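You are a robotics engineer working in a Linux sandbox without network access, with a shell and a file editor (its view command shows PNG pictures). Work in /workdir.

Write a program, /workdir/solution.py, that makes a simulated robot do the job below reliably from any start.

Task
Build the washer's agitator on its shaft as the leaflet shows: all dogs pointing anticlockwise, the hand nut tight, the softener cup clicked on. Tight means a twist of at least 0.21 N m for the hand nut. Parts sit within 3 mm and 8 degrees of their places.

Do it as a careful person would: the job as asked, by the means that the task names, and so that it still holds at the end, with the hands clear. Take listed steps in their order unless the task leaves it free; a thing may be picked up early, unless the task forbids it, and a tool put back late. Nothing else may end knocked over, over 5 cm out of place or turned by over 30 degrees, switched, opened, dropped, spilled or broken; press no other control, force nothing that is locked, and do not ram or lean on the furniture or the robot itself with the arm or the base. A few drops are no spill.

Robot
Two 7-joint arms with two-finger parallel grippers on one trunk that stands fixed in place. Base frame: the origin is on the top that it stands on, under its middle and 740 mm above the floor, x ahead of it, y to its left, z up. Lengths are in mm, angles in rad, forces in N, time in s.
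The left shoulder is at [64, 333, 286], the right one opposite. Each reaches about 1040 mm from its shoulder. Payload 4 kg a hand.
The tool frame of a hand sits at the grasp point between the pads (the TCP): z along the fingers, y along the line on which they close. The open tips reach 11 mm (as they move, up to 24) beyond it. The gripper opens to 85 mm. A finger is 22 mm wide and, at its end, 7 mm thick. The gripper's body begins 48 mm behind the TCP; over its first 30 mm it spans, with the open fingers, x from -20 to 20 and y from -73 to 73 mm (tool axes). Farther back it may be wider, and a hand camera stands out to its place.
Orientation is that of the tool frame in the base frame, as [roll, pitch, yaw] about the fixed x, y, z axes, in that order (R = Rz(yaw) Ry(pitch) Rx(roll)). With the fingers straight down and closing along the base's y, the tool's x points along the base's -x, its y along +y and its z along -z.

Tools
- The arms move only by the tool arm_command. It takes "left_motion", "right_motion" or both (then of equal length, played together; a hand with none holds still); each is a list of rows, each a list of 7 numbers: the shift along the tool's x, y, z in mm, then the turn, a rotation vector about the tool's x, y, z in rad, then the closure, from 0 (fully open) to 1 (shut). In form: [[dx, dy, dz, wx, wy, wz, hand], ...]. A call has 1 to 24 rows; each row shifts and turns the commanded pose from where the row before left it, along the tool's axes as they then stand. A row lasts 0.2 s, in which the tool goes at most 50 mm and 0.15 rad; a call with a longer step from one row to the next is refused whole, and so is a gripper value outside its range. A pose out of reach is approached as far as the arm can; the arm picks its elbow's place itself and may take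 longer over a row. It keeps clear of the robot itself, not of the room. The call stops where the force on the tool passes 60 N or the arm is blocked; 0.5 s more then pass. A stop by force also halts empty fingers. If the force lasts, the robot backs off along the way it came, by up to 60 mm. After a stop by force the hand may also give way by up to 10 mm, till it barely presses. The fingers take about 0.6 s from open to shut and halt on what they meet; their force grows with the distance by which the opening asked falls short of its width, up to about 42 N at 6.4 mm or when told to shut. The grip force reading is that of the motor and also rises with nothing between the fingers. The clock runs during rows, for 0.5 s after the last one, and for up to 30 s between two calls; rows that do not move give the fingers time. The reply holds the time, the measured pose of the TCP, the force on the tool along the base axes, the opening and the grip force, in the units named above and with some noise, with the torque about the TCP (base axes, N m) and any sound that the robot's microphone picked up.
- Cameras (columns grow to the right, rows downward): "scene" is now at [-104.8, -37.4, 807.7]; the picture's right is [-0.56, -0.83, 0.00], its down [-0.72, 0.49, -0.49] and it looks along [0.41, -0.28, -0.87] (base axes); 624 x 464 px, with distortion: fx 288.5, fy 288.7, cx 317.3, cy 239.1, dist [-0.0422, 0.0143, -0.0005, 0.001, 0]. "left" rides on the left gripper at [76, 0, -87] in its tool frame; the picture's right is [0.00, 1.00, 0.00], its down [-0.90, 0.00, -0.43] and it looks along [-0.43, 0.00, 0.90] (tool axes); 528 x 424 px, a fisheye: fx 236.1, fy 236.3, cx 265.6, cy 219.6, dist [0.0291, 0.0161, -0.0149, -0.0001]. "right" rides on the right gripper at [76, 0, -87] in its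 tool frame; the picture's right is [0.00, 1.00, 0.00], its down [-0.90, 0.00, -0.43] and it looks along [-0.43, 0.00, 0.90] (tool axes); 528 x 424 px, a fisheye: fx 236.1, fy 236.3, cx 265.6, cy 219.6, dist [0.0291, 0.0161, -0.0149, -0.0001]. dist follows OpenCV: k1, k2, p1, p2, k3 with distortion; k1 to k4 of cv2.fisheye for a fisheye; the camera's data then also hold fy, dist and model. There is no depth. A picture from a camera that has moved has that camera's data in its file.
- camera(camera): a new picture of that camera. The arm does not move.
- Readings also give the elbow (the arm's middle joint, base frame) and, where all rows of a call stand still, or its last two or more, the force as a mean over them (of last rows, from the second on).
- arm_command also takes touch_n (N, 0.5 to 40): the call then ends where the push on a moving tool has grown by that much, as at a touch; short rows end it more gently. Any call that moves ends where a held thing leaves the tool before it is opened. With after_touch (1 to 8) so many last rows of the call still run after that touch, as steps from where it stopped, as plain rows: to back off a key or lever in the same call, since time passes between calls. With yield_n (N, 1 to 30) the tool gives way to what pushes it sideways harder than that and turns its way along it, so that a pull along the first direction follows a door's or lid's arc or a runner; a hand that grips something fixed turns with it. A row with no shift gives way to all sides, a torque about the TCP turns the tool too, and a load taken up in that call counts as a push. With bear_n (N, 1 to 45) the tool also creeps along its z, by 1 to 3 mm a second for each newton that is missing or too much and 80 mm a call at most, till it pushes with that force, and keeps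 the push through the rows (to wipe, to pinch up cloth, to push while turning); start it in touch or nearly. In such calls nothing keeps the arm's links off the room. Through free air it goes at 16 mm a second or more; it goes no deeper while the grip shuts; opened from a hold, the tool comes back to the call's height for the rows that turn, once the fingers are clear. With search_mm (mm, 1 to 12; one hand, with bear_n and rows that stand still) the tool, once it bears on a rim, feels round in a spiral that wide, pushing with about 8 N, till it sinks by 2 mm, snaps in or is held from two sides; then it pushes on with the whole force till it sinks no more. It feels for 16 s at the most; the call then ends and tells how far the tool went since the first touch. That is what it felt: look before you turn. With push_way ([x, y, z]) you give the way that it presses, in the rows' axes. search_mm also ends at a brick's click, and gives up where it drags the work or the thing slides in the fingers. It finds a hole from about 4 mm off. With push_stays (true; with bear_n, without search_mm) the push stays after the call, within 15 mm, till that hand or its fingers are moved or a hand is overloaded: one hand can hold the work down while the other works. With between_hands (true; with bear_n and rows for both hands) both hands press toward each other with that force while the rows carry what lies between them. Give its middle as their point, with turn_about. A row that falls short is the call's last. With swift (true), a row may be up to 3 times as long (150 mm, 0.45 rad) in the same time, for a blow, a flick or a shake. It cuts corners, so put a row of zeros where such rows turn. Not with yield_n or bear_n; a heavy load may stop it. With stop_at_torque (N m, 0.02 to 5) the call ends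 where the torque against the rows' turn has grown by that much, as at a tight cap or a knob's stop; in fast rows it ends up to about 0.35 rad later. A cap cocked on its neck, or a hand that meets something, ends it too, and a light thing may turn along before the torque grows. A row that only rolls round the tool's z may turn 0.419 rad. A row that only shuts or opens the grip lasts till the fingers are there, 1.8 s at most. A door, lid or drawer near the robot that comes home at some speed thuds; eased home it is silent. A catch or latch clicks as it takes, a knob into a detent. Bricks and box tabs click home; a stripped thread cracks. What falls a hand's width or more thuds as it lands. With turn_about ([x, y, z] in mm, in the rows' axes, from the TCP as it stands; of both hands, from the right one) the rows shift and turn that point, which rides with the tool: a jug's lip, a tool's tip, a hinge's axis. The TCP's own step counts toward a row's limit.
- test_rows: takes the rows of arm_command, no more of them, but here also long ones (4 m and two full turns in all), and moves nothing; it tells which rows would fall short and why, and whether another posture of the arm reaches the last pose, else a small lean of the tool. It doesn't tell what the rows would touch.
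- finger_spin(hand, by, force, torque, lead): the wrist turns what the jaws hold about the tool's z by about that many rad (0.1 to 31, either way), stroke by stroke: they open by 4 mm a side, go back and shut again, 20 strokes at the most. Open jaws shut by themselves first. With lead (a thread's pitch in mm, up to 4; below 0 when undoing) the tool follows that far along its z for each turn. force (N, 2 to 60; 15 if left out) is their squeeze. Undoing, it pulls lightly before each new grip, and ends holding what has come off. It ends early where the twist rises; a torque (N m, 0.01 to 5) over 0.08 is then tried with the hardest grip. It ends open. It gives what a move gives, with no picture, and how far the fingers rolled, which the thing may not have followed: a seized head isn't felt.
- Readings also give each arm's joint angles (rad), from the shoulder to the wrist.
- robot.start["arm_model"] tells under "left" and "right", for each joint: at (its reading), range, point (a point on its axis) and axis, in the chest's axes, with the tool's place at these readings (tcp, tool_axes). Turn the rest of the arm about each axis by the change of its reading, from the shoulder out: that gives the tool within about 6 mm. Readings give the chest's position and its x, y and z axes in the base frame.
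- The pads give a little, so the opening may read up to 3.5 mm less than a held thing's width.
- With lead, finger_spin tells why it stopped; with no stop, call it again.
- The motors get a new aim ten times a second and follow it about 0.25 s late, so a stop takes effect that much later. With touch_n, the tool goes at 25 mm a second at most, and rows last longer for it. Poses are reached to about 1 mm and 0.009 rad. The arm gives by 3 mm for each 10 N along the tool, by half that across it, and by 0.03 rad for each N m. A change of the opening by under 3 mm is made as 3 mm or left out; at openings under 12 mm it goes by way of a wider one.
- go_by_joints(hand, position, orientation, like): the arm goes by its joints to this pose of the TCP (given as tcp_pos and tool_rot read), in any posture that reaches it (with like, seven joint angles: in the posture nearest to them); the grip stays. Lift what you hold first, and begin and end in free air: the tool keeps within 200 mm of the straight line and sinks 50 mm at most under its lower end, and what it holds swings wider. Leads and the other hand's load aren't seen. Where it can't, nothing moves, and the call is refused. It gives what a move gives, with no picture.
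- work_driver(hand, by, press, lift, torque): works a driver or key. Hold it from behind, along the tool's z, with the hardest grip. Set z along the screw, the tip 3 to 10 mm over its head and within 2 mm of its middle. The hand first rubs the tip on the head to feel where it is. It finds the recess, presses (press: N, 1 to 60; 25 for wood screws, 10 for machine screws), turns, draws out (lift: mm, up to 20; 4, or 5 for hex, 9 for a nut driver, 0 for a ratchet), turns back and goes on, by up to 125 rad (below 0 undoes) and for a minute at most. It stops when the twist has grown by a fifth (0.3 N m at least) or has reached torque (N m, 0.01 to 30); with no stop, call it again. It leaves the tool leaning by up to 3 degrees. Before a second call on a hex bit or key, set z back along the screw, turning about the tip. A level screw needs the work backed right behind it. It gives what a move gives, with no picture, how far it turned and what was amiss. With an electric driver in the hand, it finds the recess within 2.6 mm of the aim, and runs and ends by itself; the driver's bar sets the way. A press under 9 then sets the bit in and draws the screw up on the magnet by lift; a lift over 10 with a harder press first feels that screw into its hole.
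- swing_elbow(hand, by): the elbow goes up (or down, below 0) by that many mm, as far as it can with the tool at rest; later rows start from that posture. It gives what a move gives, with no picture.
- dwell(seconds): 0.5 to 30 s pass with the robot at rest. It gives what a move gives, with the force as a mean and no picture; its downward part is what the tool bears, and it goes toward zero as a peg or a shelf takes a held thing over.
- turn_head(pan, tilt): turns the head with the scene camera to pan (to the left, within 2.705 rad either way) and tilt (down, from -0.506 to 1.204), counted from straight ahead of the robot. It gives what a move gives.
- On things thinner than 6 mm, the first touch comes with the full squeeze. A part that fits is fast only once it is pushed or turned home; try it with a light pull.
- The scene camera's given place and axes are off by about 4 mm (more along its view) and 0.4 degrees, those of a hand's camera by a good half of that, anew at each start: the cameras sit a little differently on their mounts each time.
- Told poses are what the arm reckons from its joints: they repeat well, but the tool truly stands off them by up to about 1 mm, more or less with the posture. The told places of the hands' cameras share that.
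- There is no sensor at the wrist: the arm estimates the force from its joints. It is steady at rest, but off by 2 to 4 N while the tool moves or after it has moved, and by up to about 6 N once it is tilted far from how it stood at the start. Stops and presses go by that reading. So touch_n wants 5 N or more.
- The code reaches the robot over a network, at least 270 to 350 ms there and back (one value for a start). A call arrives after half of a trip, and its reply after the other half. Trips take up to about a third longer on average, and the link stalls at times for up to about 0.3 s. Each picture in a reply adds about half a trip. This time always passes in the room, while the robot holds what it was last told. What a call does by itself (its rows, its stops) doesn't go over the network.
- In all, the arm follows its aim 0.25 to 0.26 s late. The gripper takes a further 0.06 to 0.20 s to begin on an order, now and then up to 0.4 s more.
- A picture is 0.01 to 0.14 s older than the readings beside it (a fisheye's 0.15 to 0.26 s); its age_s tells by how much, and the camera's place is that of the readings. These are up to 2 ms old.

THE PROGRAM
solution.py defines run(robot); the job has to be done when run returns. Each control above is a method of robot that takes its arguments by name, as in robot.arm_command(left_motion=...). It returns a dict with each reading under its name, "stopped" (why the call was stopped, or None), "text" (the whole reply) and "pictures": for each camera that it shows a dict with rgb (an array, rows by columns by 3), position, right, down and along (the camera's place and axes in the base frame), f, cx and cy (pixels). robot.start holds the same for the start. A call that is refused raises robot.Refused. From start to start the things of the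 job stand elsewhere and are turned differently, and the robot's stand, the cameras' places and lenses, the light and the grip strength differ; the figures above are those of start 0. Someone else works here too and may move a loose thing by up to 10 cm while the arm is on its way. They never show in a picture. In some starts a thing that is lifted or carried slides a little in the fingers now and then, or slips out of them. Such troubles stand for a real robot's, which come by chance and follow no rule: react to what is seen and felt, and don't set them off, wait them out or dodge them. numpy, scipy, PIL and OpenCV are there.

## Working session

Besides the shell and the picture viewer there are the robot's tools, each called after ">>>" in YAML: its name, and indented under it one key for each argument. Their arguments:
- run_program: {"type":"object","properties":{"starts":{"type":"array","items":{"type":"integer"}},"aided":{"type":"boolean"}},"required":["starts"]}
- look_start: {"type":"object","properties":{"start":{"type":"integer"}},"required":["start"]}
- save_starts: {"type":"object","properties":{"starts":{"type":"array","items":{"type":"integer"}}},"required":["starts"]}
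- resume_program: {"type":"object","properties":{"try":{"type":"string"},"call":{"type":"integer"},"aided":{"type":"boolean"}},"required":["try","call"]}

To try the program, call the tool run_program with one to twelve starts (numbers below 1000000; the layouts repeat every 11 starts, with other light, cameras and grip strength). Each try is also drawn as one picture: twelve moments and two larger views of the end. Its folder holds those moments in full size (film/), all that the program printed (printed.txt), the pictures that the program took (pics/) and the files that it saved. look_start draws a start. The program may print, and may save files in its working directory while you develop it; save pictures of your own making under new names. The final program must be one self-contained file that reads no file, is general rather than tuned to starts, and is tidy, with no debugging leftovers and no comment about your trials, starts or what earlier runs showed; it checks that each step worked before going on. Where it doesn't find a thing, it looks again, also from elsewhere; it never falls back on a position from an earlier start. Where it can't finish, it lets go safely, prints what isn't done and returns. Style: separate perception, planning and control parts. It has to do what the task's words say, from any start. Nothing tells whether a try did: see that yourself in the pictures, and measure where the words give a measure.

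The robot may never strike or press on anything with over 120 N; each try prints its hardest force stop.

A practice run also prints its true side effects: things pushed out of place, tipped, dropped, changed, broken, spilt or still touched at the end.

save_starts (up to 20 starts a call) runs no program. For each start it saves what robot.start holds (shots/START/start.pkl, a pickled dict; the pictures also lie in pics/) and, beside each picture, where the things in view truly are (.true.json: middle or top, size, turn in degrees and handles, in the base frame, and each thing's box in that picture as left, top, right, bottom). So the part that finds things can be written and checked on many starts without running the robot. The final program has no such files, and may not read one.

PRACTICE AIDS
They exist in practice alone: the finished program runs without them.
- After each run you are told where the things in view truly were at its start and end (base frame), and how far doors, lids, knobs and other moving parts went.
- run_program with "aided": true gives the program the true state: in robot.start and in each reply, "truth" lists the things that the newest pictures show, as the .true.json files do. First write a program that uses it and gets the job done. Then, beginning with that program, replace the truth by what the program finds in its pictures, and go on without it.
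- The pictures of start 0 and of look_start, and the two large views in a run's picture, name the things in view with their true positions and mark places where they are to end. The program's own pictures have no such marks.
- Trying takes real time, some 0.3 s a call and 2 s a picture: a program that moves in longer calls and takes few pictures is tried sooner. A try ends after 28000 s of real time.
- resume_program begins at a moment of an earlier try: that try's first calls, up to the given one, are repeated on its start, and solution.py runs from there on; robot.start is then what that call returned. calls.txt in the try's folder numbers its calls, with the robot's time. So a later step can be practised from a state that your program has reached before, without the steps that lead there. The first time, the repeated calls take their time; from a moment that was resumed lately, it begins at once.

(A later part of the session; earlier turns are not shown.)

```bash
cd /workdir; ls; ls src dev; wc -l src/*.py; cat src/1_geometry.py src/2_parts.py
```

```text
dev
pics
runs
shots
solution.py
src
start0
tmp
dev:
__pycache__
cam.py
col.py
ex0.py
ex1.py
fit0.py
kin.py
lib.py
m1.py
m2.py
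m3.py
m4.py
m5.py
sheet.py
t1.py

src:
1_geometry.py
2_parts.py
3_perception.py
  134 src/1_geometry.py
  225 src/2_parts.py
  325 src/3_perception.py
  684 total
"""Builds the washer's agitator on its shaft, in the leaflet's order.

The file has six sections: geometry, the parts' shapes, perception, planning, control and the job.
Lengths are in mm and angles in rad. A pose is a 4 x 4 matrix, in the base frame unless named otherwise.
"""
import math
from dataclasses import dataclass

import cv2
import numpy as np
from scipy.spatial.transform import Rotation

# ======================================================================================================
# Geometry
# ======================================================================================================

UP = np.array([0.0, 0.0, 1.0])
TURN = 2 * math.pi
DEG = math.pi / 180


def pose_of(position=(0, 0, 0), rotvec=(0, 0, 0)):
    pose = np.eye(4)
    pose[:3, :3] = cv2.Rodrigues(np.array(rotvec, float))[0]
    pose[:3, 3] = position
    return pose


def pose_from_axes(position, axes):
    """The pose whose x, y and z axes are the given three, squared up."""
    u, _, vt = np.linalg.svd(np.array(axes, float).T)
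    pose = pose_of(position)
    pose[:3, :3] = u @ vt
    return pose


def upright(x, y, z, yaw=0.0):
    return pose_of((x, y, z), (0, 0, yaw))


def tool_down(position, heading, lean=0.0):
    """Fingers down and the camera toward heading; a lean swings the wrist toward the camera's side."""
    return upright(*position, heading) @ pose_of(rotvec=(math.pi, 0, 0)) @ pose_of(rotvec=(0, -lean, 0))


def inverse(pose):
    return np.linalg.inv(pose)


def apply(pose, points):
    return np.asarray(points, float) @ pose[:3, :3].T + pose[:3, 3]


def shifted(pose, shift):
    return pose_of(shift) @ pose


def raised(pose, height):
    return shifted(pose, UP * height)


def nudged(pose, change, about):
    """pose after a shift change[:3] and a turn change[3:], both taken in the frame about."""
    return about @ pose_of(change[:3], change[3:6]) @ inverse(about) @ pose


def yaw_of(pose):
    return math.atan2(pose[1, 0], pose[0, 0])


def tilt_of(pose):
    return math.acos(np.clip(pose[2, 2], -1, 1))


def turn_between(a, b):
    """Rotation vector from pose a to pose b, in a's axes."""
    return Rotation.from_matrix(a[:3, :3].T @ b[:3, :3]).as_rotvec()


def wrap(angle, period=TURN):
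    return (angle + period / 2) % period - period / 2


def direction(angle):
    return np.array([math.cos(angle), math.sin(angle), 0.0])


def apart(a, b):
    """Level distance between two poses."""
    return float(np.hypot(*(a[:2, 3] - b[:2, 3])))


def circle(radius, count=48, centre=(0, 0)):
    angles = (np.arange(count) + 0.5) * TURN / count
    return np.c_[np.cos(angles), np.sin(angles)] * radius / math.cos(math.pi / count) + centre


def rectangle(x0, x1, y0, y1):
    return np.array([[x1, y0], [x1, y1], [x0, y1], [x0, y0]], float)


def square(half):
    return rectangle(-half, half, -half, half)


def side_normals(outline):
    """Outward normals of an anticlockwise outline's sides."""
    sides = np.roll(outline, -1, axis=0) - outline
    return np.c_[sides[:, 1], -sides[:, 0], np.zeros(len(sides))] / np.linalg.norm(sides, axis=1)[:, None]


class Prism:
    """A convex outline drawn out along z."""

    def __init__(self, outline, low, high):
        self.outline, self.low, self.high = outline, low, high
        walls = side_normals(outline)
        self.normals = np.vstack([walls, UP, -UP])
        self.offsets = np.r_[(walls[:, :2] * outline).sum(1), high, -low]
        self.corners = np.vstack([np.c_[outline, np.full(len(outline), z)] for z in (low, high)])

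    def crossed(self, eye, points, inset=0.4):
        """Whether each line from eye through a point meets the prism, and whether it does so first."""
        rate = (points - eye) @ self.normals.T
        rate[np.abs(rate) < 1e-9] = 1e-9
        at = (self.offsets - inset - self.normals @ eye) / rate
        enters = np.where(rate < 0, at, 0).max(1)
        met = enters < np.where(rate > 0, at, np.inf).min(1)
        return met, met & (enters < 1)


def cylinder(radius, low, high, count=48):
    return Prism(circle(radius, count), low, high)


# ======================================================================================================
# The parts' shapes. Each has its origin under the middle of its bore.
# ======================================================================================================

# How the colour changes from outside an edge to inside it, as weights on red, green and blue.
LIGHT = np.array([0.58, 0.58, 0.58])
DARK = -LIGHT
BLUE = np.array([-0.7, 0.0, 0.7])
GREEN = np.array([-0.41, 0.82, -0.41])
ORANGE = np.array([0.8, -0.1, -0.6])
TAN = np.array([0.7, 0.1, -0.7])

# An OUTLINE shows against the background only, a LIP wherever it is a skyline, a MARK on its face.
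OUTLINE, LIP, MARK = range(3)


def edge_rows(outline, z, cap, contrast, rule, count=56, wall=1):
    """Samples along an outline at height z: point, tangent, the two faces' normals, contrast, rule."""
    sides = np.roll(outline, -1, axis=0) - outline
    lengths = np.linalg.norm(sides, axis=1)
    rows = []
    for corner, side, length, normal in zip(outline, sides, lengths, side_normals(outline)):
        samples = max(1, round(count * length / lengths.sum()))
        margin = 0.08 if samples > 2 else 0.0
        for share in margin + (1 - 2 * margin) * (np.arange(samples) + 0.5) / samples:
            rows.append([*(corner + share * side), z, *side / length, 0, *UP * cap, *normal * wall,
                         *contrast, rule])
    return rows


def outline_edges(prism, contrast, count=56):
    rows = edge_rows(prism.outline, prism.high, 1, contrast, OUTLINE, count)
    rows += edge_rows(prism.outline, prism.low, -1, contrast, OUTLINE, count)
    walls = side_normals(prism.outline)
    height = prism.high - prism.low
    samples = int(np.clip(height / np.ptp(prism.outline) * 12, 0, 8))
    for corner, before, after in zip(prism.outline, np.roll(walls, 1, axis=0), walls):
        for share in (np.arange(samples) + 0.5) / max(samples, 1):
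            rows.append([*corner, prism.low + share * height, *UP, *before, *after, *contrast, OUTLINE])
    return rows


def mark_edges(outline, z, contrast, cap=1, count=24):
    return edge_rows(outline, z, cap, contrast, MARK, count)


def bore_edges(radius, low, high, contrast):
    return (edge_rows(circle(radius), high, 1, contrast, LIP, wall=-1)
            + edge_rows(circle(radius), low, -1, contrast, LIP, wall=-1))


class Shape:
    """The edges by which a thing is known in a picture, and the solids that hide some of them."""

    def __init__(self, rows, solids=()):
        table = np.array(rows, float)
        self.points, self.tangents, self.face_a, self.face_b, self.contrast = (
            table[:, i:i + 3] for i in range(0, 15, 3))
        self.rule = table[:, 15]
        self.outward = self.face_b + self.face_a * (self.rule != MARK)[:, None]
        self.solids = solids

    def seen_from(self, eye):
        sight = eye - self.points
        front_a, front_b = (sight * self.face_a).sum(1), (sight * self.face_b).sum(1)
        facing = front_a > 0.2 * np.linalg.norm(sight, axis=1)
        seen = np.flatnonzero(np.where(self.rule == MARK, facing, front_a * front_b < 0))
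        for solid in self.solids:
            backed, hidden = solid.crossed(eye, self.points[seen])
            seen = seen[~np.where(self.rule[seen] == OUTLINE, backed, hidden)]
        return seen


@dataclass(frozen=True, eq=False)
class Part:
    name: str
    shape: Shape
    bulk: tuple         # prisms that enclose it
    colour: str
    spot: tuple         # as a spot in a picture: inner radius, outer radius, height
    symmetry: int       # like positions in a full turn; 0 for a round part
    width: float        # between the pads
    opening: float      # of the fingers on the way to it
    tips: tuple         # heights of the finger tips on it, the best first
    entry: float        # its height where it meets its guide
    seat: float         # its height in the finished agitator
    rim: float = 0.0    # distance of the grip from its axis

    @property
    def corners(self):
        return np.vstack([prism.corners for prism in self.bulk])

    @property
    def height(self):
        return max(prism.high for prism in self.bulk)

    @property
    def radius(self):
        return float(np.hypot(*self.corners[:, :2].T).max())

    @property
    def middle(self):
        return (self.corners.min(0) + self.corners.max(0)) / 2


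PLATE_HALF, PLATE_TOP = 125.0, 12.0
SHOULDER, SHAFT_TOP = 191.0, 231.0
PIN_CIRCLE, PIN_TOP = 31.2, 199.0
THREAD_PITCH, THREAD_START = 1.25, 225.4


def plate_shape():
    slab = Prism(square(PLATE_HALF - 0.3), 0, PLATE_TOP - 0.3)
    rows = outline_edges(slab, BLUE, 100)
    for corner in square(110):
        rows += mark_edges(circle(4.3, 10, corner), PLATE_TOP + 0.5, -BLUE, count=10)
    return Shape(rows, [slab])


def base_part():
    skirt, column = cylinder(105.2, 0, 4, 72), cylinder(21.5, 4, 165)
    rows = outline_edges(skirt, LIGHT) + outline_edges(column, LIGHT)
    rows += mark_edges(square(6.3), 165, DARK, count=32) + mark_edges(square(6.3), 0, DARK, -1)
    bulk = tuple(cylinder(radius, 0, top, 16) for radius, top in ((105, 32), (85, 50), (58, 68), (34, 80), (22, 165)))
    return Part("vaned base", Shape(rows, [skirt, column, cylinder(70, 4, 45, 16)]), bulk, "white", (0, 100, 8), 4,
                width=43, opening=66, tips=(152,), entry=SHAFT_TOP, seat=PLATE_TOP)


def ring_part():
    rows = outline_edges(cylinder(29, 0, 8), DARK) + bore_edges(22.7, 0, 8, DARK)
    return Part("thrust ring", Shape(rows), (cylinder(29, 0, 8, 16),), "dark", (22, 30, 4), 0,
                width=57, opening=72, tips=(2,), entry=177, seat=89)


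def auger_part():
    drum, flight = cylinder(46.8, 0, 94), cylinder(63, 8, 68, 24)
    rows = outline_edges(drum, LIGHT) + mark_edges(circle(46.7), 94, LIGHT) + mark_edges(circle(42.8), 94, DARK)
    return Part("auger", Shape(rows, [drum, flight]), (cylinder(64, 0, 70, 16), cylinder(47, 0, 94, 16)),
                "white", (0, 58, 50), 0, width=4.5, opening=20, tips=(76,), entry=177, seat=97, rim=44.7)


def cam_part():
    disc, hub = cylinder(41.3, 0, 5.8), cylinder(12, 5.8, 24.5)
    rows = outline_edges(disc, TAN) + outline_edges(hub, TAN)
    rows += mark_edges(square(6.3), 24.5, DARK, count=32) + mark_edges(square(6.3), 0, DARK, -1)
    return Part("drive cam", Shape(rows, [disc, hub]), (cylinder(41.3, 0, 6, 16), cylinder(34, 0, 24.5, 16)),
                "tan", (0, 40, 6), 4, width=24, opening=35, tips=(13.5,), entry=SHAFT_TOP, seat=177)


def dog_part():
    head = [6.55 * direction(angle)[:2] for angle in np.linspace(166 * DEG, 369 * DEG, 15)]
    body = Prism(np.array(head + [(3.0, 21.1), (-2.1, 18.0)]), 0, 18)
    rows = outline_edges(body, ORANGE)
    rows += mark_edges(circle(2.8, 16), 18, DARK, count=16) + mark_edges(circle(2.8, 16), 0, DARK, -1, 16)
    return Part("dog", Shape(rows, [body]), (body,), "orange", (0, 9, 10), 1,
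                width=13, opening=25, tips=(10, 13.5), entry=PIN_TOP, seat=183)


def retainer_part():
    disc, hub = cylinder(37.9, 0, 3.5), cylinder(12, 3.5, 16)
    rows = outline_edges(disc, GREEN) + outline_edges(hub, GREEN)
    rows += mark_edges(circle(4.4, 20), 16, DARK, count=20) + mark_edges(circle(4.4, 20), 0, DARK, -1, 20)
    return Part("retainer", Shape(rows, [disc, hub]), (cylinder(38, 0, 4, 16), cylinder(12, 0, 16, 16)),
                "green", (0, 36, 4), 0, width=24, opening=38, tips=(5.5,), entry=SHAFT_TOP, seat=201.5)


def nut_part():
    body = cylinder(16, 4, 17)
    rows = outline_edges(body, DARK) + mark_edges(circle(4.4, 20), 17, DARK, count=20)
    return Part("hand nut", Shape(rows, [body]), (cylinder(16, 0, 17, 16),), "dark", (0, 15, 10), 0,
                width=31, opening=46, tips=(4, 8), entry=SHAFT_TOP, seat=217.5)


def cup_part():
    wall, knob = cylinder(51, 0, 77.5), cylinder(18, 77.5, 97)
    rows = outline_edges(wall, BLUE) + outline_edges(knob, BLUE)
    rows += mark_edges(circle(47.8), 77.5, DARK) + mark_edges(circle(16.3), 97, LIGHT)
    return Part("softener cup", Shape(rows, [wall, knob]), (cylinder(51, 0, 78, 16), cylinder(18, 0, 97, 16)),
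                "blue", (0, 48, 45), 0, width=36, opening=52, tips=(76,), entry=191, seat=184)


PLATE = plate_shape()
SHAFT = Shape(mark_edges(square(6), SHOULDER, -BLUE, count=32))
BASE, RING, AUGER, CAM = base_part(), ring_part(), auger_part(), cam_part()
DOG, RETAINER, NUT, CUP = dog_part(), retainer_part(), nut_part(), cup_part()
LEAFLET_ORDER = (BASE, RING, AUGER, CAM, DOG, DOG, DOG, DOG, RETAINER, NUT, CUP)


@dataclass(eq=False)
class Thing:
    """A part at a pose; merit tells how well a picture bore it out."""
    part: Part
    pose: np.ndarray
    merit: float = 1.0

    @property
    def middle(self):
        return apply(self.pose, self.part.middle)

    def blocks(self):
        return [apply(self.pose, prism.corners) for prism in self.part.bulk]


def finger_reach(width):
    """How far the finger tips stand beyond the TCP at an opening."""
    return math.sqrt(57.5 ** 2 - (width / 2 - 5.7) ** 2) - 33.0


def hand_blocks(width):
    """The fingers, their links and the palm as convex blocks of corners in the tool frame."""
    pad, tip = width / 2, finger_reach(width)
    finger = (11, [(pad, tip), (pad + 7, tip), (pad + 14, tip - 38), (pad, tip - 38)])
    links = (19, [(pad - 1, tip - 38), (pad + 24, tip - 32), (pad + 36, -50), (45, -80), (4, -56)])
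    blocks = [np.array([(x, side * y, z) for x in (-half, half) for y, z in profile])
              for half, profile in (finger, links) for side in (-1, 1)]
    return blocks + [Prism(rectangle(-20, 20, -40, 40), -80, -48).corners]


ARM_FOOT = {"left": (60.0, 330.0), "right": (60.0, -330.0)}
ROBOT_BLOCKS = [prism.corners for prism in (
    cylinder(54, 0, 70, 16), Prism(rectangle(-125, 70, -32, 32), 0, 118), Prism(rectangle(-125, 22, -28, 28), 0, 700),
    *(Prism(circle(50, 16, foot), 0, 240) for foot in ARM_FOOT.values()),
    *(Prism(circle(70, 16, foot), 235, 335) for foot in ARM_FOOT.values()))]
```

```bash
cd /workdir; cat src/3_perception.py
```

```text
# ======================================================================================================
# Perception
# ======================================================================================================

TABLE_AREA = (-260, 560, -900, 600)     # x and y limits of the search for parts
MAP_STEP = 2.5
EDGE_CONTRAST = 5.0


class Lens:
    """A camera's pose and its mapping of points to pixels."""

    def __init__(self, picture, pose):
        self.picture, self.pose = picture, pose
        self.eye = pose[:3, 3]

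    def project(self, points):
        picture = self.picture
        x, y, z = np.moveaxis((points - self.eye) @ self.pose[:3, :3], -1, 0)
        off_axis = np.maximum(np.hypot(x, y), 1e-9)
        angle = np.arctan2(off_axis, z)
        k = picture["dist"]
        if picture["model"] == "fisheye":
            a2 = np.minimum(angle, 1.2) ** 2
            scale = angle * (1 + a2 * (k[0] + a2 * (k[1] + a2 * (k[2] + a2 * k[3])))) / off_axis
            u, v = x * scale, y * scale
        else:
            scale = np.tan(np.minimum(angle, 1.1)) / off_axis
            x, y = x * scale, y * scale
            r2 = x * x + y * y
            radial = 1 + r2 * (k[0] + r2 * (k[1] + r2 * k[4]))
            u = x * radial + 2 * k[2] * x * y + k[3] * (r2 + 2 * x * x)
            v = y * radial + 2 * k[3] * x * y + k[2] * (r2 + 2 * y * y)
        return np.stack([picture["cx"] + picture["f"] * u, picture["cy"] + picture["fy"] * v], -1)

    def remounted(self, change):
        return Lens(self.picture, self.pose @ pose_of(change[:3], change[3:6]))


def sample(image, pixels):
    pixels = pixels.astype(np.float32)
    return cv2.remap(image, pixels[..., 0], pixels[..., 1], cv2.INTER_LINEAR)


def table_grid(z, step=MAP_STEP):
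    x, y = np.meshgrid(np.arange(*TABLE_AREA[:2], step), np.arange(*TABLE_AREA[2:], step))
    return np.stack([x, y, np.full_like(x, z)], -1).astype(np.float32)


class View:
    """One picture, with the lens that took it and the pixels in which the hand is not in the way."""

    def __init__(self, picture, mount, gains=None, tool=None, width=None):
        told = pose_from_axes(picture["position"], [picture[axis] for axis in ("right", "down", "along")])
        self.lens = Lens(picture, told).remounted(mount)
        self.tool = tool
        raw = np.asarray(picture["rgb"], np.float32)
        self.free = np.zeros(raw.shape[:2], np.uint8)
        self.free[4:-4, 4:-4] = 1
        if picture["model"] == "fisheye":
            rows, columns = np.indices(self.free.shape)
            self.free[np.hypot(columns - picture["cx"], rows - picture["cy"]) > 1.1 * picture["f"]] = 0
        if tool is not None:
            self.free &= 1 - self.covered([apply(tool, block) for block in hand_blocks(width)], 2)
        self.gains = gains
        if gains is None:
            grey = self.table_colour(raw)
            self.gains = grey.mean() / grey
        self.rgb = raw * self.gains.astype(np.float32)

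    def covered(self, blocks, margin=0):
        """Mask of the pixels that show any of the convex blocks."""
        mask = np.zeros_like(self.free)
        shares = np.linspace(0, 1, 7)[:, None, None]
        for corners in blocks:
            ends = np.roll(corners, len(corners) // 2, axis=0)
            pixels = self.lens.project(corners + shares * (ends - corners)).reshape(-1, 2)
            cv2.fillConvexPoly(mask, cv2.convexHull(pixels.round().astype(np.int32)), 1)
        return cv2.dilate(mask, np.ones((2 * margin + 1,) * 2, np.uint8))

    def table_colour(self, rgb):
        """The commonest near-grey colour where the table top lies."""
        grid = table_grid(0, 10.0)
        pixels = self.lens.project(grid[(grid[..., 0] > -100) & (grid[..., 0] < 380)])[None]
        colours = np.log(sample(rgb, pixels)[sample(self.free, pixels) > 0] + 4)
        grey = np.full(3, np.median(colours[:, 1]))
        for window in (0.2, 0.12, 0.07, 0.05):
            off = colours - grey
            near = (np.abs(off[:, ::2] - off[:, 1:2]).max(1) < window) & (np.abs(off[:, 1]) < 0.2 + 2 * window)
            if near.sum() > 20:
                grey = np.median(colours[near], 0)
        return np.exp(grey)

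    def colour_maps(self):
        """How much each pixel looks like each colour, from 0 to 1."""
        logs = np.log((cv2.GaussianBlur(self.rgb, (0, 0), 0.7) + 4) / self.table_colour(self.rgb))
        light = logs[..., 1].astype(np.float32)
        red, blue = logs[..., 0] - light, logs[..., 2] - light
        warmth = red - blue
        level = np.clip(light * 80 + 128, 0, 255).astype(np.uint8)
        around = (cv2.medianBlur(level, 2 * int(30 * 240 / max(self.lens.eye[2], 150)) + 11) - 128.0) / 80

        def rise(value, start, end):
            return np.clip((value - start) / (end - start), 0, 1).astype(np.float32)

        plain = rise(np.abs(warmth - 0.05), 0.33, 0.2) * rise(np.abs(red + blue), 0.45, 0.3)
        plate = rise(warmth, -0.12, -0.26)
        return {"orange": rise(warmth, 0.45, 0.8) * rise(red, 0.2, 0.4),
                "green": rise(-red - blue, 0.25, 0.55) * rise(red, -0.05, -0.2),
                "blue": rise(warmth, -0.3, -0.55),
                "plate": plate,
                "tan": rise(warmth, 0.14, 0.26) * rise(light, 0.0, 0.18) * rise(red, 0.4, 0.3),
                "white": plain * rise(light, 0.02, 0.25),
                "dark": plain * rise(light - np.minimum(around, 0.1), -0.08, -0.35),
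                "top": np.maximum(rise(np.abs(warmth), 0.2, 0.12) * rise(np.abs(light + 0.15), 0.6, 0.4), plate)}


class Trace:
    """The edges of a shape that a view can see at a pose: their pixels and outward normals."""

    def __init__(self, view, shape, pose, lens=None, blockers=()):
        lens = lens or view.lens
        seen = shape.seen_from(apply(inverse(pose), lens.eye))
        for solid, place in blockers:
            to_solid = inverse(place)
            seen = seen[~solid.crossed(apply(to_solid, lens.eye), apply(to_solid @ pose, shape.points[seen]))[1]]
        self.possible = max(len(seen), 1)
        if len(seen):
            seen = seen[sample(view.free, lens.project(apply(pose, shape.points[seen]))[None])[0] > 0]
        self.view, self.points, self.contrast = view, shape.points[seen], shape.contrast[seen]
        self.pixels = lens.project(apply(pose, self.points))
        along = lens.project(apply(pose, self.points + 0.2 * shape.tangents[seen])) - self.pixels
        outward = lens.project(apply(pose, self.points + 0.2 * shape.outward[seen])) - self.pixels
        self.along = along / np.maximum(np.linalg.norm(along, axis=1, keepdims=True), 1e-9)
        self.normals = self.along[:, ::-1] * (1, -1)
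        self.normals *= np.sign((self.normals * outward).sum(1))[:, None]

    def __len__(self):
        return len(self.points)

    def steps(self, pixels, half=1.0):
        """The expected kind of contrast across each edge, at several pixels for each."""
        across = half * self.normals[:, None]
        change = sample(self.view.rgb, pixels - across) - sample(self.view.rgb, pixels + across)
        return np.einsum("nsk,nk->ns", change, self.contrast)

    def match(self, span):
        """Each edge's distance along its normal to the step in the picture; nan where there is none."""
        if not len(self):
            return np.zeros(0)
        offsets = np.arange(-span - 0.5, span + 0.51, 0.25)
        line = self.pixels[:, None] + offsets[:, None] * self.normals[:, None]
        steps = sum(self.steps(line + k * self.along[:, None]) for k in (-0.8, 0, 0.8)) / 3
        steps = cv2.GaussianBlur(steps, (9, 1), 1.5, borderType=cv2.BORDER_REPLICATE)
        before, here, after = steps[:, :-2], steps[:, 1:-1], steps[:, 2:]
        peaks = (here >= before) & (here > after) & (here > EDGE_CONTRAST)
        best = np.argmax(peaks * here * np.exp(-0.5 * (offsets[1:-1] / span) ** 2), axis=1)
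        pick = np.arange(len(best)), best
        fine = 0.125 * (after - before)[pick] / np.maximum((2 * here - before - after)[pick], 1e-6)
        return np.where(peaks[pick], offsets[best + 1] + fine, np.nan)

    def support(self, within=0.9):
        """The share of the edges that the picture shows where they should be."""
        return float((np.abs(self.match(2.0)) < within).sum() / max(len(self), 0.5 * self.possible))


def align(layout, spreads, spans=(4, 2.5, 1.5), blockers=()):
    """The parameters with which layout(parameters), a list of (view, lens, shape, pose), fits the pictures.

    spreads are the parameters' likely sizes; one of zero is held.
    """
    spreads = np.array(spreads, float)
    loose = np.flatnonzero(spreads)
    values = np.zeros(len(spreads))
    for span in spans:
        targets = []
        for view, lens, shape, pose in layout(values):
            trace = Trace(view, shape, pose, lens, blockers)
            offsets = trace.match(span)
            found = ~np.isnan(offsets)
            pixels = trace.pixels + offsets[:, None] * trace.normals
            targets.append((trace.points[found], pixels[found], trace.normals[found]))

        def misses(trial):
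            return np.concatenate([((lens.project(apply(pose, points)) - pixels) * normals).sum(1)
                                   for (_, lens, _, pose), (points, pixels, normals) in zip(layout(trial), targets)])

        miss = misses(values)
        slopes = np.stack([(misses(values + 0.01 * spreads * (np.arange(len(values)) == i)) - miss) * 100
                           for i in loose], 1)
        so_far, step = values[loose] / spreads[loose], np.zeros(len(loose))
        for scale in np.geomspace(span / 2, max(0.3, span / 6), 6):
            weighted = slopes.T / (1 + ((miss + slopes @ step) / scale) ** 2)
            step = np.linalg.solve(weighted @ slopes + np.eye(len(loose)), -weighted @ miss - so_far)
        values[loose] += step * spreads[loose]
    return values


def refine(view, shape, pose, spreads, about=None, spans=(4, 2.5, 1.5), blockers=()):
    """The pose near the given one that fits the view, and its support."""
    about = pose_of(pose[:3, 3]) if about is None else about
    change = align(lambda values: [(view, view.lens, shape, nudged(pose, values, about))], spreads, spans, blockers)
    pose = nudged(pose, change, about)
    return pose, Trace(view, shape, pose, blockers=blockers).support()


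def scan(view, shape, poses, reach, blockers=()):
    """Tries each pose at level shifts up to reach; gives (score, pose) for each, the best first."""
    results = []
    for pose in poses:
        trace = Trace(view, shape, pose, blockers=blockers)
        if len(trace) < 8:
            continue
        places = apply(pose, trace.points)
        per_mm = np.stack([view.lens.project(places + axis) - trace.pixels for axis in np.eye(3)[:2]], 1)
        count = int(np.clip(reach * np.abs(per_mm).max((1, 2)).mean() / 1.3, 2, 14))
        shifts = (np.indices((2 * count + 1,) * 2).reshape(2, -1).T - count) * reach / count
        steps = trace.steps(trace.pixels[:, None] + shifts @ per_mm, 1.5)
        scores = np.tanh(np.maximum(steps, -5) / 25).sum(0) / max(len(trace), 0.5 * trace.possible)
        results.append((float(scores.max()), shifted(pose, (*shifts[scores.argmax()], 0))))
    return sorted(results, key=lambda result: -result[0])


def yaw_choices(part):
    return {0: [0.0], 4: np.arange(10) * TURN / 40, 1: np.arange(24) * TURN / 24}[part.symmetry]


def level_spreads(part, shift):
    return shift, shift, 0, 0, 0, 0.2 if part.symmetry else 0


def locate(view, part, middle, reach):
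    """The part standing on the table with its middle within reach of the given place, or None."""
    poses = [upright(*middle[:2], 0, yaw) @ pose_of(-part.middle * (1, 1, 0)) for yaw in yaw_choices(part)]
    things = [Thing(part, *refine(view, part.shape, pose, level_spreads(part, 5), spans=(3, 2, 1.5)))
              for _, pose in scan(view, part.shape, poses, reach)[:2]]
    return max(things, key=lambda thing: thing.merit, default=None)


def spots(view, colour, ground, usable, spot, count):
    """Places on the table where a spot of the colour lies on bare top, the clearest first."""
    inner, outer, z = spot
    grid = table_grid(z, MAP_STEP * (2 if outer > 45 else 1))
    step = grid[0, 1, 0] - grid[0, 0, 0]
    pixels = view.lens.project(grid)
    usable = sample(usable.astype(np.float32), pixels)
    size = int((1.3 * outer + 18) / step)
    distance = np.hypot(*(np.indices((2 * size + 1,) * 2) - size)) * step
    inside, outside = (distance >= inner) & (distance <= outer), (distance > 1.15 * outer + 8) & (distance < size * step)
    outside |= distance < inner - 8

    def mean(image, where):
        kernel = where.astype(np.float32) / where.sum()
        return cv2.filter2D(image * usable, -1, kernel) / np.maximum(cv2.filter2D(usable, -1, kernel), 0.6)

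    colour = sample(colour, pixels)
    score = (mean(colour, inside) - mean(colour, outside)) * (mean(sample(ground, pixels), outside) > 0.25)
    found = []
    while len(found) < count and score.max() > 0.22:
        row, column = np.unravel_index(score.argmax(), score.shape)
        found.append(grid[row, column].astype(float))
        cv2.circle(score, (int(column), int(row)), int(max(outer, 18) / step), 0, -1)
    return found


def colour_share(view, colour, thing):
    """How much of the thing's picture has the colour."""
    mask = np.zeros_like(view.free)
    trace = Trace(view, thing.part.shape, thing.pose)
    inside = trace.pixels - 1.5 * trace.normals * np.sign(trace.contrast @ COLOUR_SENSE[thing.part.colour])[:, None]
    return float(sample(colour, inside[None]).mean()) if len(trace) else 0.0


COLOUR_SENSE = {"white": LIGHT, "dark": DARK, "blue": BLUE - 0.1 * DARK, "green": GREEN - 0.1 * DARK,
                "orange": ORANGE, "tan": TAN}


def find_parts(view, wanted, known_blocks):
    """The loose parts of the wanted kinds that the view shows; known_blocks are left out of the search."""
    maps = view.colour_maps()
    usable = view.free & (1 - view.covered(known_blocks, 1))
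    found = []
    for part in sorted(set(wanted), key=lambda part: -part.height * part.radius):
        count, mine = wanted.count(part), []
        for middle in spots(view, maps[part.colour], maps["top"], usable, part.spot, count + 2):
            thing = locate(view, part, middle, 6 + 0.3 * part.height)
            if thing and thing.merit > 0.55 and colour_share(view, maps[part.colour], thing) > 0.3:
                mine.append(thing)
        for thing in sorted(mine, key=lambda thing: -thing.merit):
            if count and all(np.linalg.norm(thing.middle - other.middle) > 10 for other in found):
                found.append(thing)
                usable = usable & (1 - view.covered(thing.blocks()))
                count -= 1
    return found


def find_plate(view):
    """The pose of the plate under the shaft and its support, or None."""
    maps = view.colour_maps()
    results = []
    for middle in spots(view, maps["plate"], maps["top"], view.free, (0, PLATE_HALF, PLATE_TOP), 2):
        poses = [upright(*middle[:2], 0, yaw) for yaw in np.arange(-45, 45, 3) * DEG]
        for _, pose in scan(view, PLATE, poses, 30)[:1]:
            results.append(refine(view, PLATE, pose, (8, 8, 0, 0, 0, 0.05), spans=(6, 4, 2)))
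    return max(results, key=lambda result: result[1], default=None)


def calibrate(views, plate):
    """From views of the plate and down the shaft: the camera's error on its mount and the shaft's pose."""
    plate_about = pose_of(plate[:3, 3])

    def layout(values, with_shaft):
        place = nudged(plate, (*values[6:8], 0, 0, 0, values[8]), plate_about)
        items = [(view, view.lens.remounted(values), PLATE, place) for view in views]
        return items + [(view, lens, SHAFT, shifted(place, (*values[9:11], 0))) for view, lens, _, _ in items
                        if with_shaft and apart(lens.pose, place) < 12]

    spreads = (3, 3, 4, 0.006, 0.006, 0.006, 5, 5, 0.02)
    rough = np.r_[align(lambda values: layout(values, False), spreads, (6, 4, 2.5)), 0, 0]
    values = rough + align(lambda values: layout(rough + values, True), (*spreads, 1.5, 1.5), (3, 2, 1.5))
    items = layout(values, True)
    support = np.median([Trace(view, shape, pose, lens).support() for view, lens, shape, pose in items])
    return values[:6], items[-1][3], float(support)
```

```bash
cd /workdir; cat dev/lib.py dev/t1.py dev/ex1.py dev/kin.py dev/sheet.py
```

```text
import glob, json, pickle, sys, time
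for _f in sorted(glob.glob('/workdir/src/[1-9]*.py')): exec(compile(open(_f).read(),_f,'exec'))
def save(p,rgb): cv2.imwrite(p,np.ascontiguousarray(np.clip(rgb,0,255).astype(np.uint8)[:,:,::-1]))
def grid(ims,cols):
    ims=list(ims)
    while len(ims)%cols: ims.append(ims[0]*0)
    return np.vstack([np.hstack(ims[i:i+cols]) for i in range(0,len(ims),cols)])
def loadpic(png):
    p=json.load(open(png[:-4]+'.json')); p['rgb']=cv2.imread(png)[:,:,::-1].copy(); return p
MOUNT=pose_from_axes((76,0,-87),[(0,1,0),(-.9026,0,-.4305),(-.4305,0,.9026)])
def loadview(png,width=85,mount=np.zeros(6),gains=None):
    p=loadpic(png); tool=None
    if p['model']=='fisheye': tool=pose_from_axes(p['position'],[p[a] for a in ('right','down','along')])@inverse(MOUNT)
    return View(p,mount,gains,tool,width)
ER=np.array([.99,.14,.9,.0034,.002,.004])
NAMES={'vaned base':BASE,'thrust ring':RING,'spiral auger':AUGER,'drive cam':CAM,'agitator dog':DOG,'dog retainer':RETAINER,'hand nut':NUT,'softener cup':CUP}
def truth(s):
    T={}
    for c in ('scene','left','right'):
        for t in json.load(open(f'/workdir/shots/{s%11}/pics/000_{c}.true.json'))['things']:
            if t['name'] in NAMES: T[(t['name'],tuple(t['centre']))]=t
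    return list(T.values())
def draw(view,items,size=400,blockers=(),full=False):
    trs=[Trace(view,sh,p,blockers=blockers) for sh,p in items]
    allp=np.vstack([t.pixels for t in trs]+[np.zeros((0,2))])
    if full or not len(allp): c0=np.array(view.free.shape[::-1])/2; half=c0[0]
    else: c0=(allp.min(0)+allp.max(0))/2; half=max(15,np.abs(allp-c0).max()*1.25)
    k=size/2/half; M=np.array([[k,0,size/2-k*c0[0]],[0,k,size/2-k*c0[1]]])
    src=np.clip(view.rgb,0,255).astype(np.uint8); src[view.free==0]=(src[view.free==0]*.7+[30,0,30]).astype(np.uint8)
    im=cv2.warpAffine(src,M,(size,size),flags=cv2.INTER_CUBIC)
    for t in trs:
        o=t.match(2.)
        for p,d in zip(t.pixels,o): cv2.circle(im,tuple((((p-c0)*k+size/2)*16).astype(int)),18,(0,255,0) if abs(d)<.9 else (255,0,0),-1,16,4)
    return im
from lib import *
import collections
st=collections.defaultdict(list); t0=time.time(); n=0
for s in range(11,22):
  for cn in ('left','right','scene'):
    v=loadview(f'../shots/{s}/pics/000_{cn}.png'); n+=1
    pl=find_plate(v)
    blocks=ROBOT_BLOCKS
    F=find_parts(v,list(LEAFLET_ORDER),blocks); T=truth(s); out=[]
    for f in F:
        c=[t for t in T if NAMES[t['name']] is f.part]; d=[np.hypot(*(f.middle[:2]-t['centre'][:2])) for t in c]
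        if not d or min(d)>15: out.append(f'FALSE {f.part.name} {f.middle.round()} {f.merit:.2f}')
        else:
            t=c[int(np.argmin(d))]; dy=wrap(yaw_of(f.pose)-t['yaw']*DEG,TURN/f.part.symmetry)/DEG if f.part.symmetry else 0
            st[f.part.name,cn=='scene'].append((min(d),f.merit,abs(dy)))
    print(s,cn,len(F),None if pl is None else (pl[0][:2,3].round(),round(yaw_of(pl[0])/DEG,1),round(pl[1],2)),out)
for k,v in sorted(st.items()): print(k,len(v),np.percentile(v,[10,50,90],axis=0).T.round(2).tolist())
print((time.time()-t0)/n)
import numpy as np, math
from scipy.spatial.transform import Rotation as Rot
def down(yaw, tilt=0.0):
    a=math.radians(yaw)
    x=np.array([math.cos(a),math.sin(a),0]); z=np.array([0,0,-1.0])
    R=np.stack([x,np.cross(z,x),z],1)
    return R@Rot.from_rotvec([0,-math.radians(tilt),0]).as_matrix()
def closure(w): return float(np.interp(w,[0,8.9,12.9,17,34.4,51.1,68.5,85],[1,.9,.85,.8,.6,.4,.2,0]))
def reach(w): return 11+math.sqrt(57.5**2-(w/2-5.7)**2)-44
class A:
    def __init__(s,robot,h,g=None):
        s.r=robot; s.h=h; s.last=robot.start; s.p,s.R=s.pose(); s.g=closure(s.last[h+'_grip_width']) if s.last[h+'_grasp_force']<8 else 1.0
    def pose(s):
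        return np.array(s.last[s.h+'_tcp_pos'],float), Rot.from_euler('xyz',s.last[s.h+'_tool_rot']).as_matrix()
    def rep(s,tag=''):
        r=s.last;h=s.h
        extra=[l for l in r['text'].split('\n') if not l.startswith(('left','right','chest','head','t:'))]
        print(tag,h,'aim',np.round(s.p,1),'at',r[h+'_tcp_pos'],r[h+'_tool_rot'],'F',r[h+'_contact_force'],'w',r[h+'_grip_width'],r[h+'_grasp_force'],'t',r['t'],*extra)
    def send(s,rows,**k):
        s.last=s.r.arm_command(**{s.h+'_motion':rows},**k)
        if s.last['stopped'] and 'limit' in s.last['stopped']: s.R=s.pose()[1]
        if s.last['stopped'] or 'bear_n' in k or 'yield_n' in k: s.p=s.pose()[0]
        return s.last
    def move(s,p,R=None,step=45,tag='',quiet=False,**k):
        p=np.array(p,float); R=s.R if R is None else R; p0,R0=s.p,s.R
        w=Rot.from_matrix(R0.T@R).as_rotvec()
        n=max(1,math.ceil(np.linalg.norm(p-p0)/step),math.ceil(np.linalg.norm(w)/0.14))
        rows=[[*map(float,(R0@Rot.from_rotvec(w*i/n).as_matrix()).T@(p-p0)/n),*map(float,w/n),s.g] for i in range(n)]
        s.p,s.R=p,R
        for i in range(0,n,24):
            if s.send(rows[i:i+24],**k)['stopped']: break
        if not quiet: s.rep(tag)
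        return s.last
    def settle(s,p,tol=.35):
        p=np.array(p,float)
        for i in range(5):
            e=p-s.pose()[0]
            if np.linalg.norm(e[:2])<tol and abs(e[2])<.6: break
            if s.last['stopped'] or np.linalg.norm(s.last[s.h+'_contact_force'])>10 or np.linalg.norm(e)>6: s.rep('CONTACT'); raise SystemExit
            s.move(s.p+.8*e,quiet=True)
        s.rep(f'settled {i}')
    def go(s,p,R=None,**k): s.move(p,R,quiet=True,**k); s.settle(p)
    def dz(s,d,**k): return s.move(s.p+[0,0,d],**k)
    def grip(s,w):
        s.g=closure(w); s.send([[0,0,0,0,0,0,s.g]]*2); s.rep('grip')
    def joints(s,p,R,like=None):
        k={} if like is None else {'like':like}
        s.last=s.r.go_by_joints(hand=s.h,position=[float(v) for v in p],orientation=[float(v) for v in Rot.from_matrix(R).as_euler('xyz')],**k)
        s.p,s.R=np.array(p,float),R; s.rep('joints')
    def pic(s,c=None):
        s.last=s.r.dwell(seconds=.5); return s.r.camera(camera=c or s.h)['pictures'][c or s.h]
S=np.array([201.8,-250.2,0])
Z=np.array([0,0,1.])
import numpy as np, math
from scipy.spatial.transform import Rotation as Rot
def rodr(a,t):
    K=np.array([[0,-a[2],a[1]],[a[2],0,-a[0]],[-a[1],a[0],0]]); return np.eye(3)+math.sin(t)*K+(1-math.cos(t))*K@K
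def down(yaw, tilt=0.0):
    a=math.radians(yaw)
    x=np.array([math.cos(a),math.sin(a),0]); z=np.array([0,0,-1.0])
    R=np.stack([x,np.cross(z,x),z],1)
    return R@Rot.from_rotvec([0,-math.radians(tilt),0]).as_matrix()
class Kin:
    def __init__(s,start,h):
        m=start['arm_model'][h]; c=np.array(start['chest position'])
        s.q0=np.array(m['at']); s.lim=np.array(m['range']); s.pt=np.array(m['point'])+c
        s.ax=np.array(m['axis']); s.ax/=np.linalg.norm(s.ax,axis=1,keepdims=True)
        s.tcp=np.array(m['tcp'])+c; u,_,v=np.linalg.svd(np.array(m['tool_axes']).T); s.Rt=u@v
    def fk(s,q):
        R=np.eye(3); t=np.zeros(3); P=[];A=[]
        for i in range(7):
            P.append(R@s.pt[i]+t); A.append(R@s.ax[i])
            Ri=rodr(s.ax[i],q[i]-s.q0[i]); t=t+R@(s.pt[i]-Ri@s.pt[i]); R=R@Ri
        return R@s.tcp+t,R@s.Rt,np.array(P),np.array(A)
    def ik(s,p,R,q,it=60):
        q=np.array(q,float)
        for _ in range(it):
            pp,RR,P,A=s.fk(q); e=np.r_[(p-pp)/300,Rot.from_matrix(R@RR.T).as_rotvec()]
            if np.linalg.norm(e)<1e-4: return q,True
            J=np.vstack([np.cross(A,pp-P).T/300,A.T])
            free=np.ones(7,bool)
            for k in range(3):
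                Jf=J*free; dq=Jf.T@np.linalg.solve(Jf@Jf.T+1e-4*np.eye(6),e); dq*=min(1,0.4/np.abs(dq).max())
                bad=free&((q+dq<s.lim[:,0])&(dq<0)|(q+dq>s.lim[:,1])&(dq>0))
                if not bad.any(): break
                free&=~bad
            q=np.clip(q+dq,s.lim[:,0],s.lim[:,1])
        return q,False
import sys,glob
from cam import *
run=sys.argv[1]; f=sorted(glob.glob(f'/workdir/runs/{run}*/pics/*.png')); f=[x for x in f if '/000_' not in x]
if len(sys.argv)>2: f=eval('f['+sys.argv[2]+']') if ':' in sys.argv[2] else [f[int(i)] for i in sys.argv[2].split(',')]
ims=[]
for x in f:
    im=cv2.resize(cv2.imread(x),(528,424)); cv2.putText(im,x.split('/')[-1][:-4],(2,14),0,.5,(0,255,255),1); ims.append(im)
cv2.imwrite('/workdir/tmp/a.png',grid(ims,min(3,len(ims))))
```

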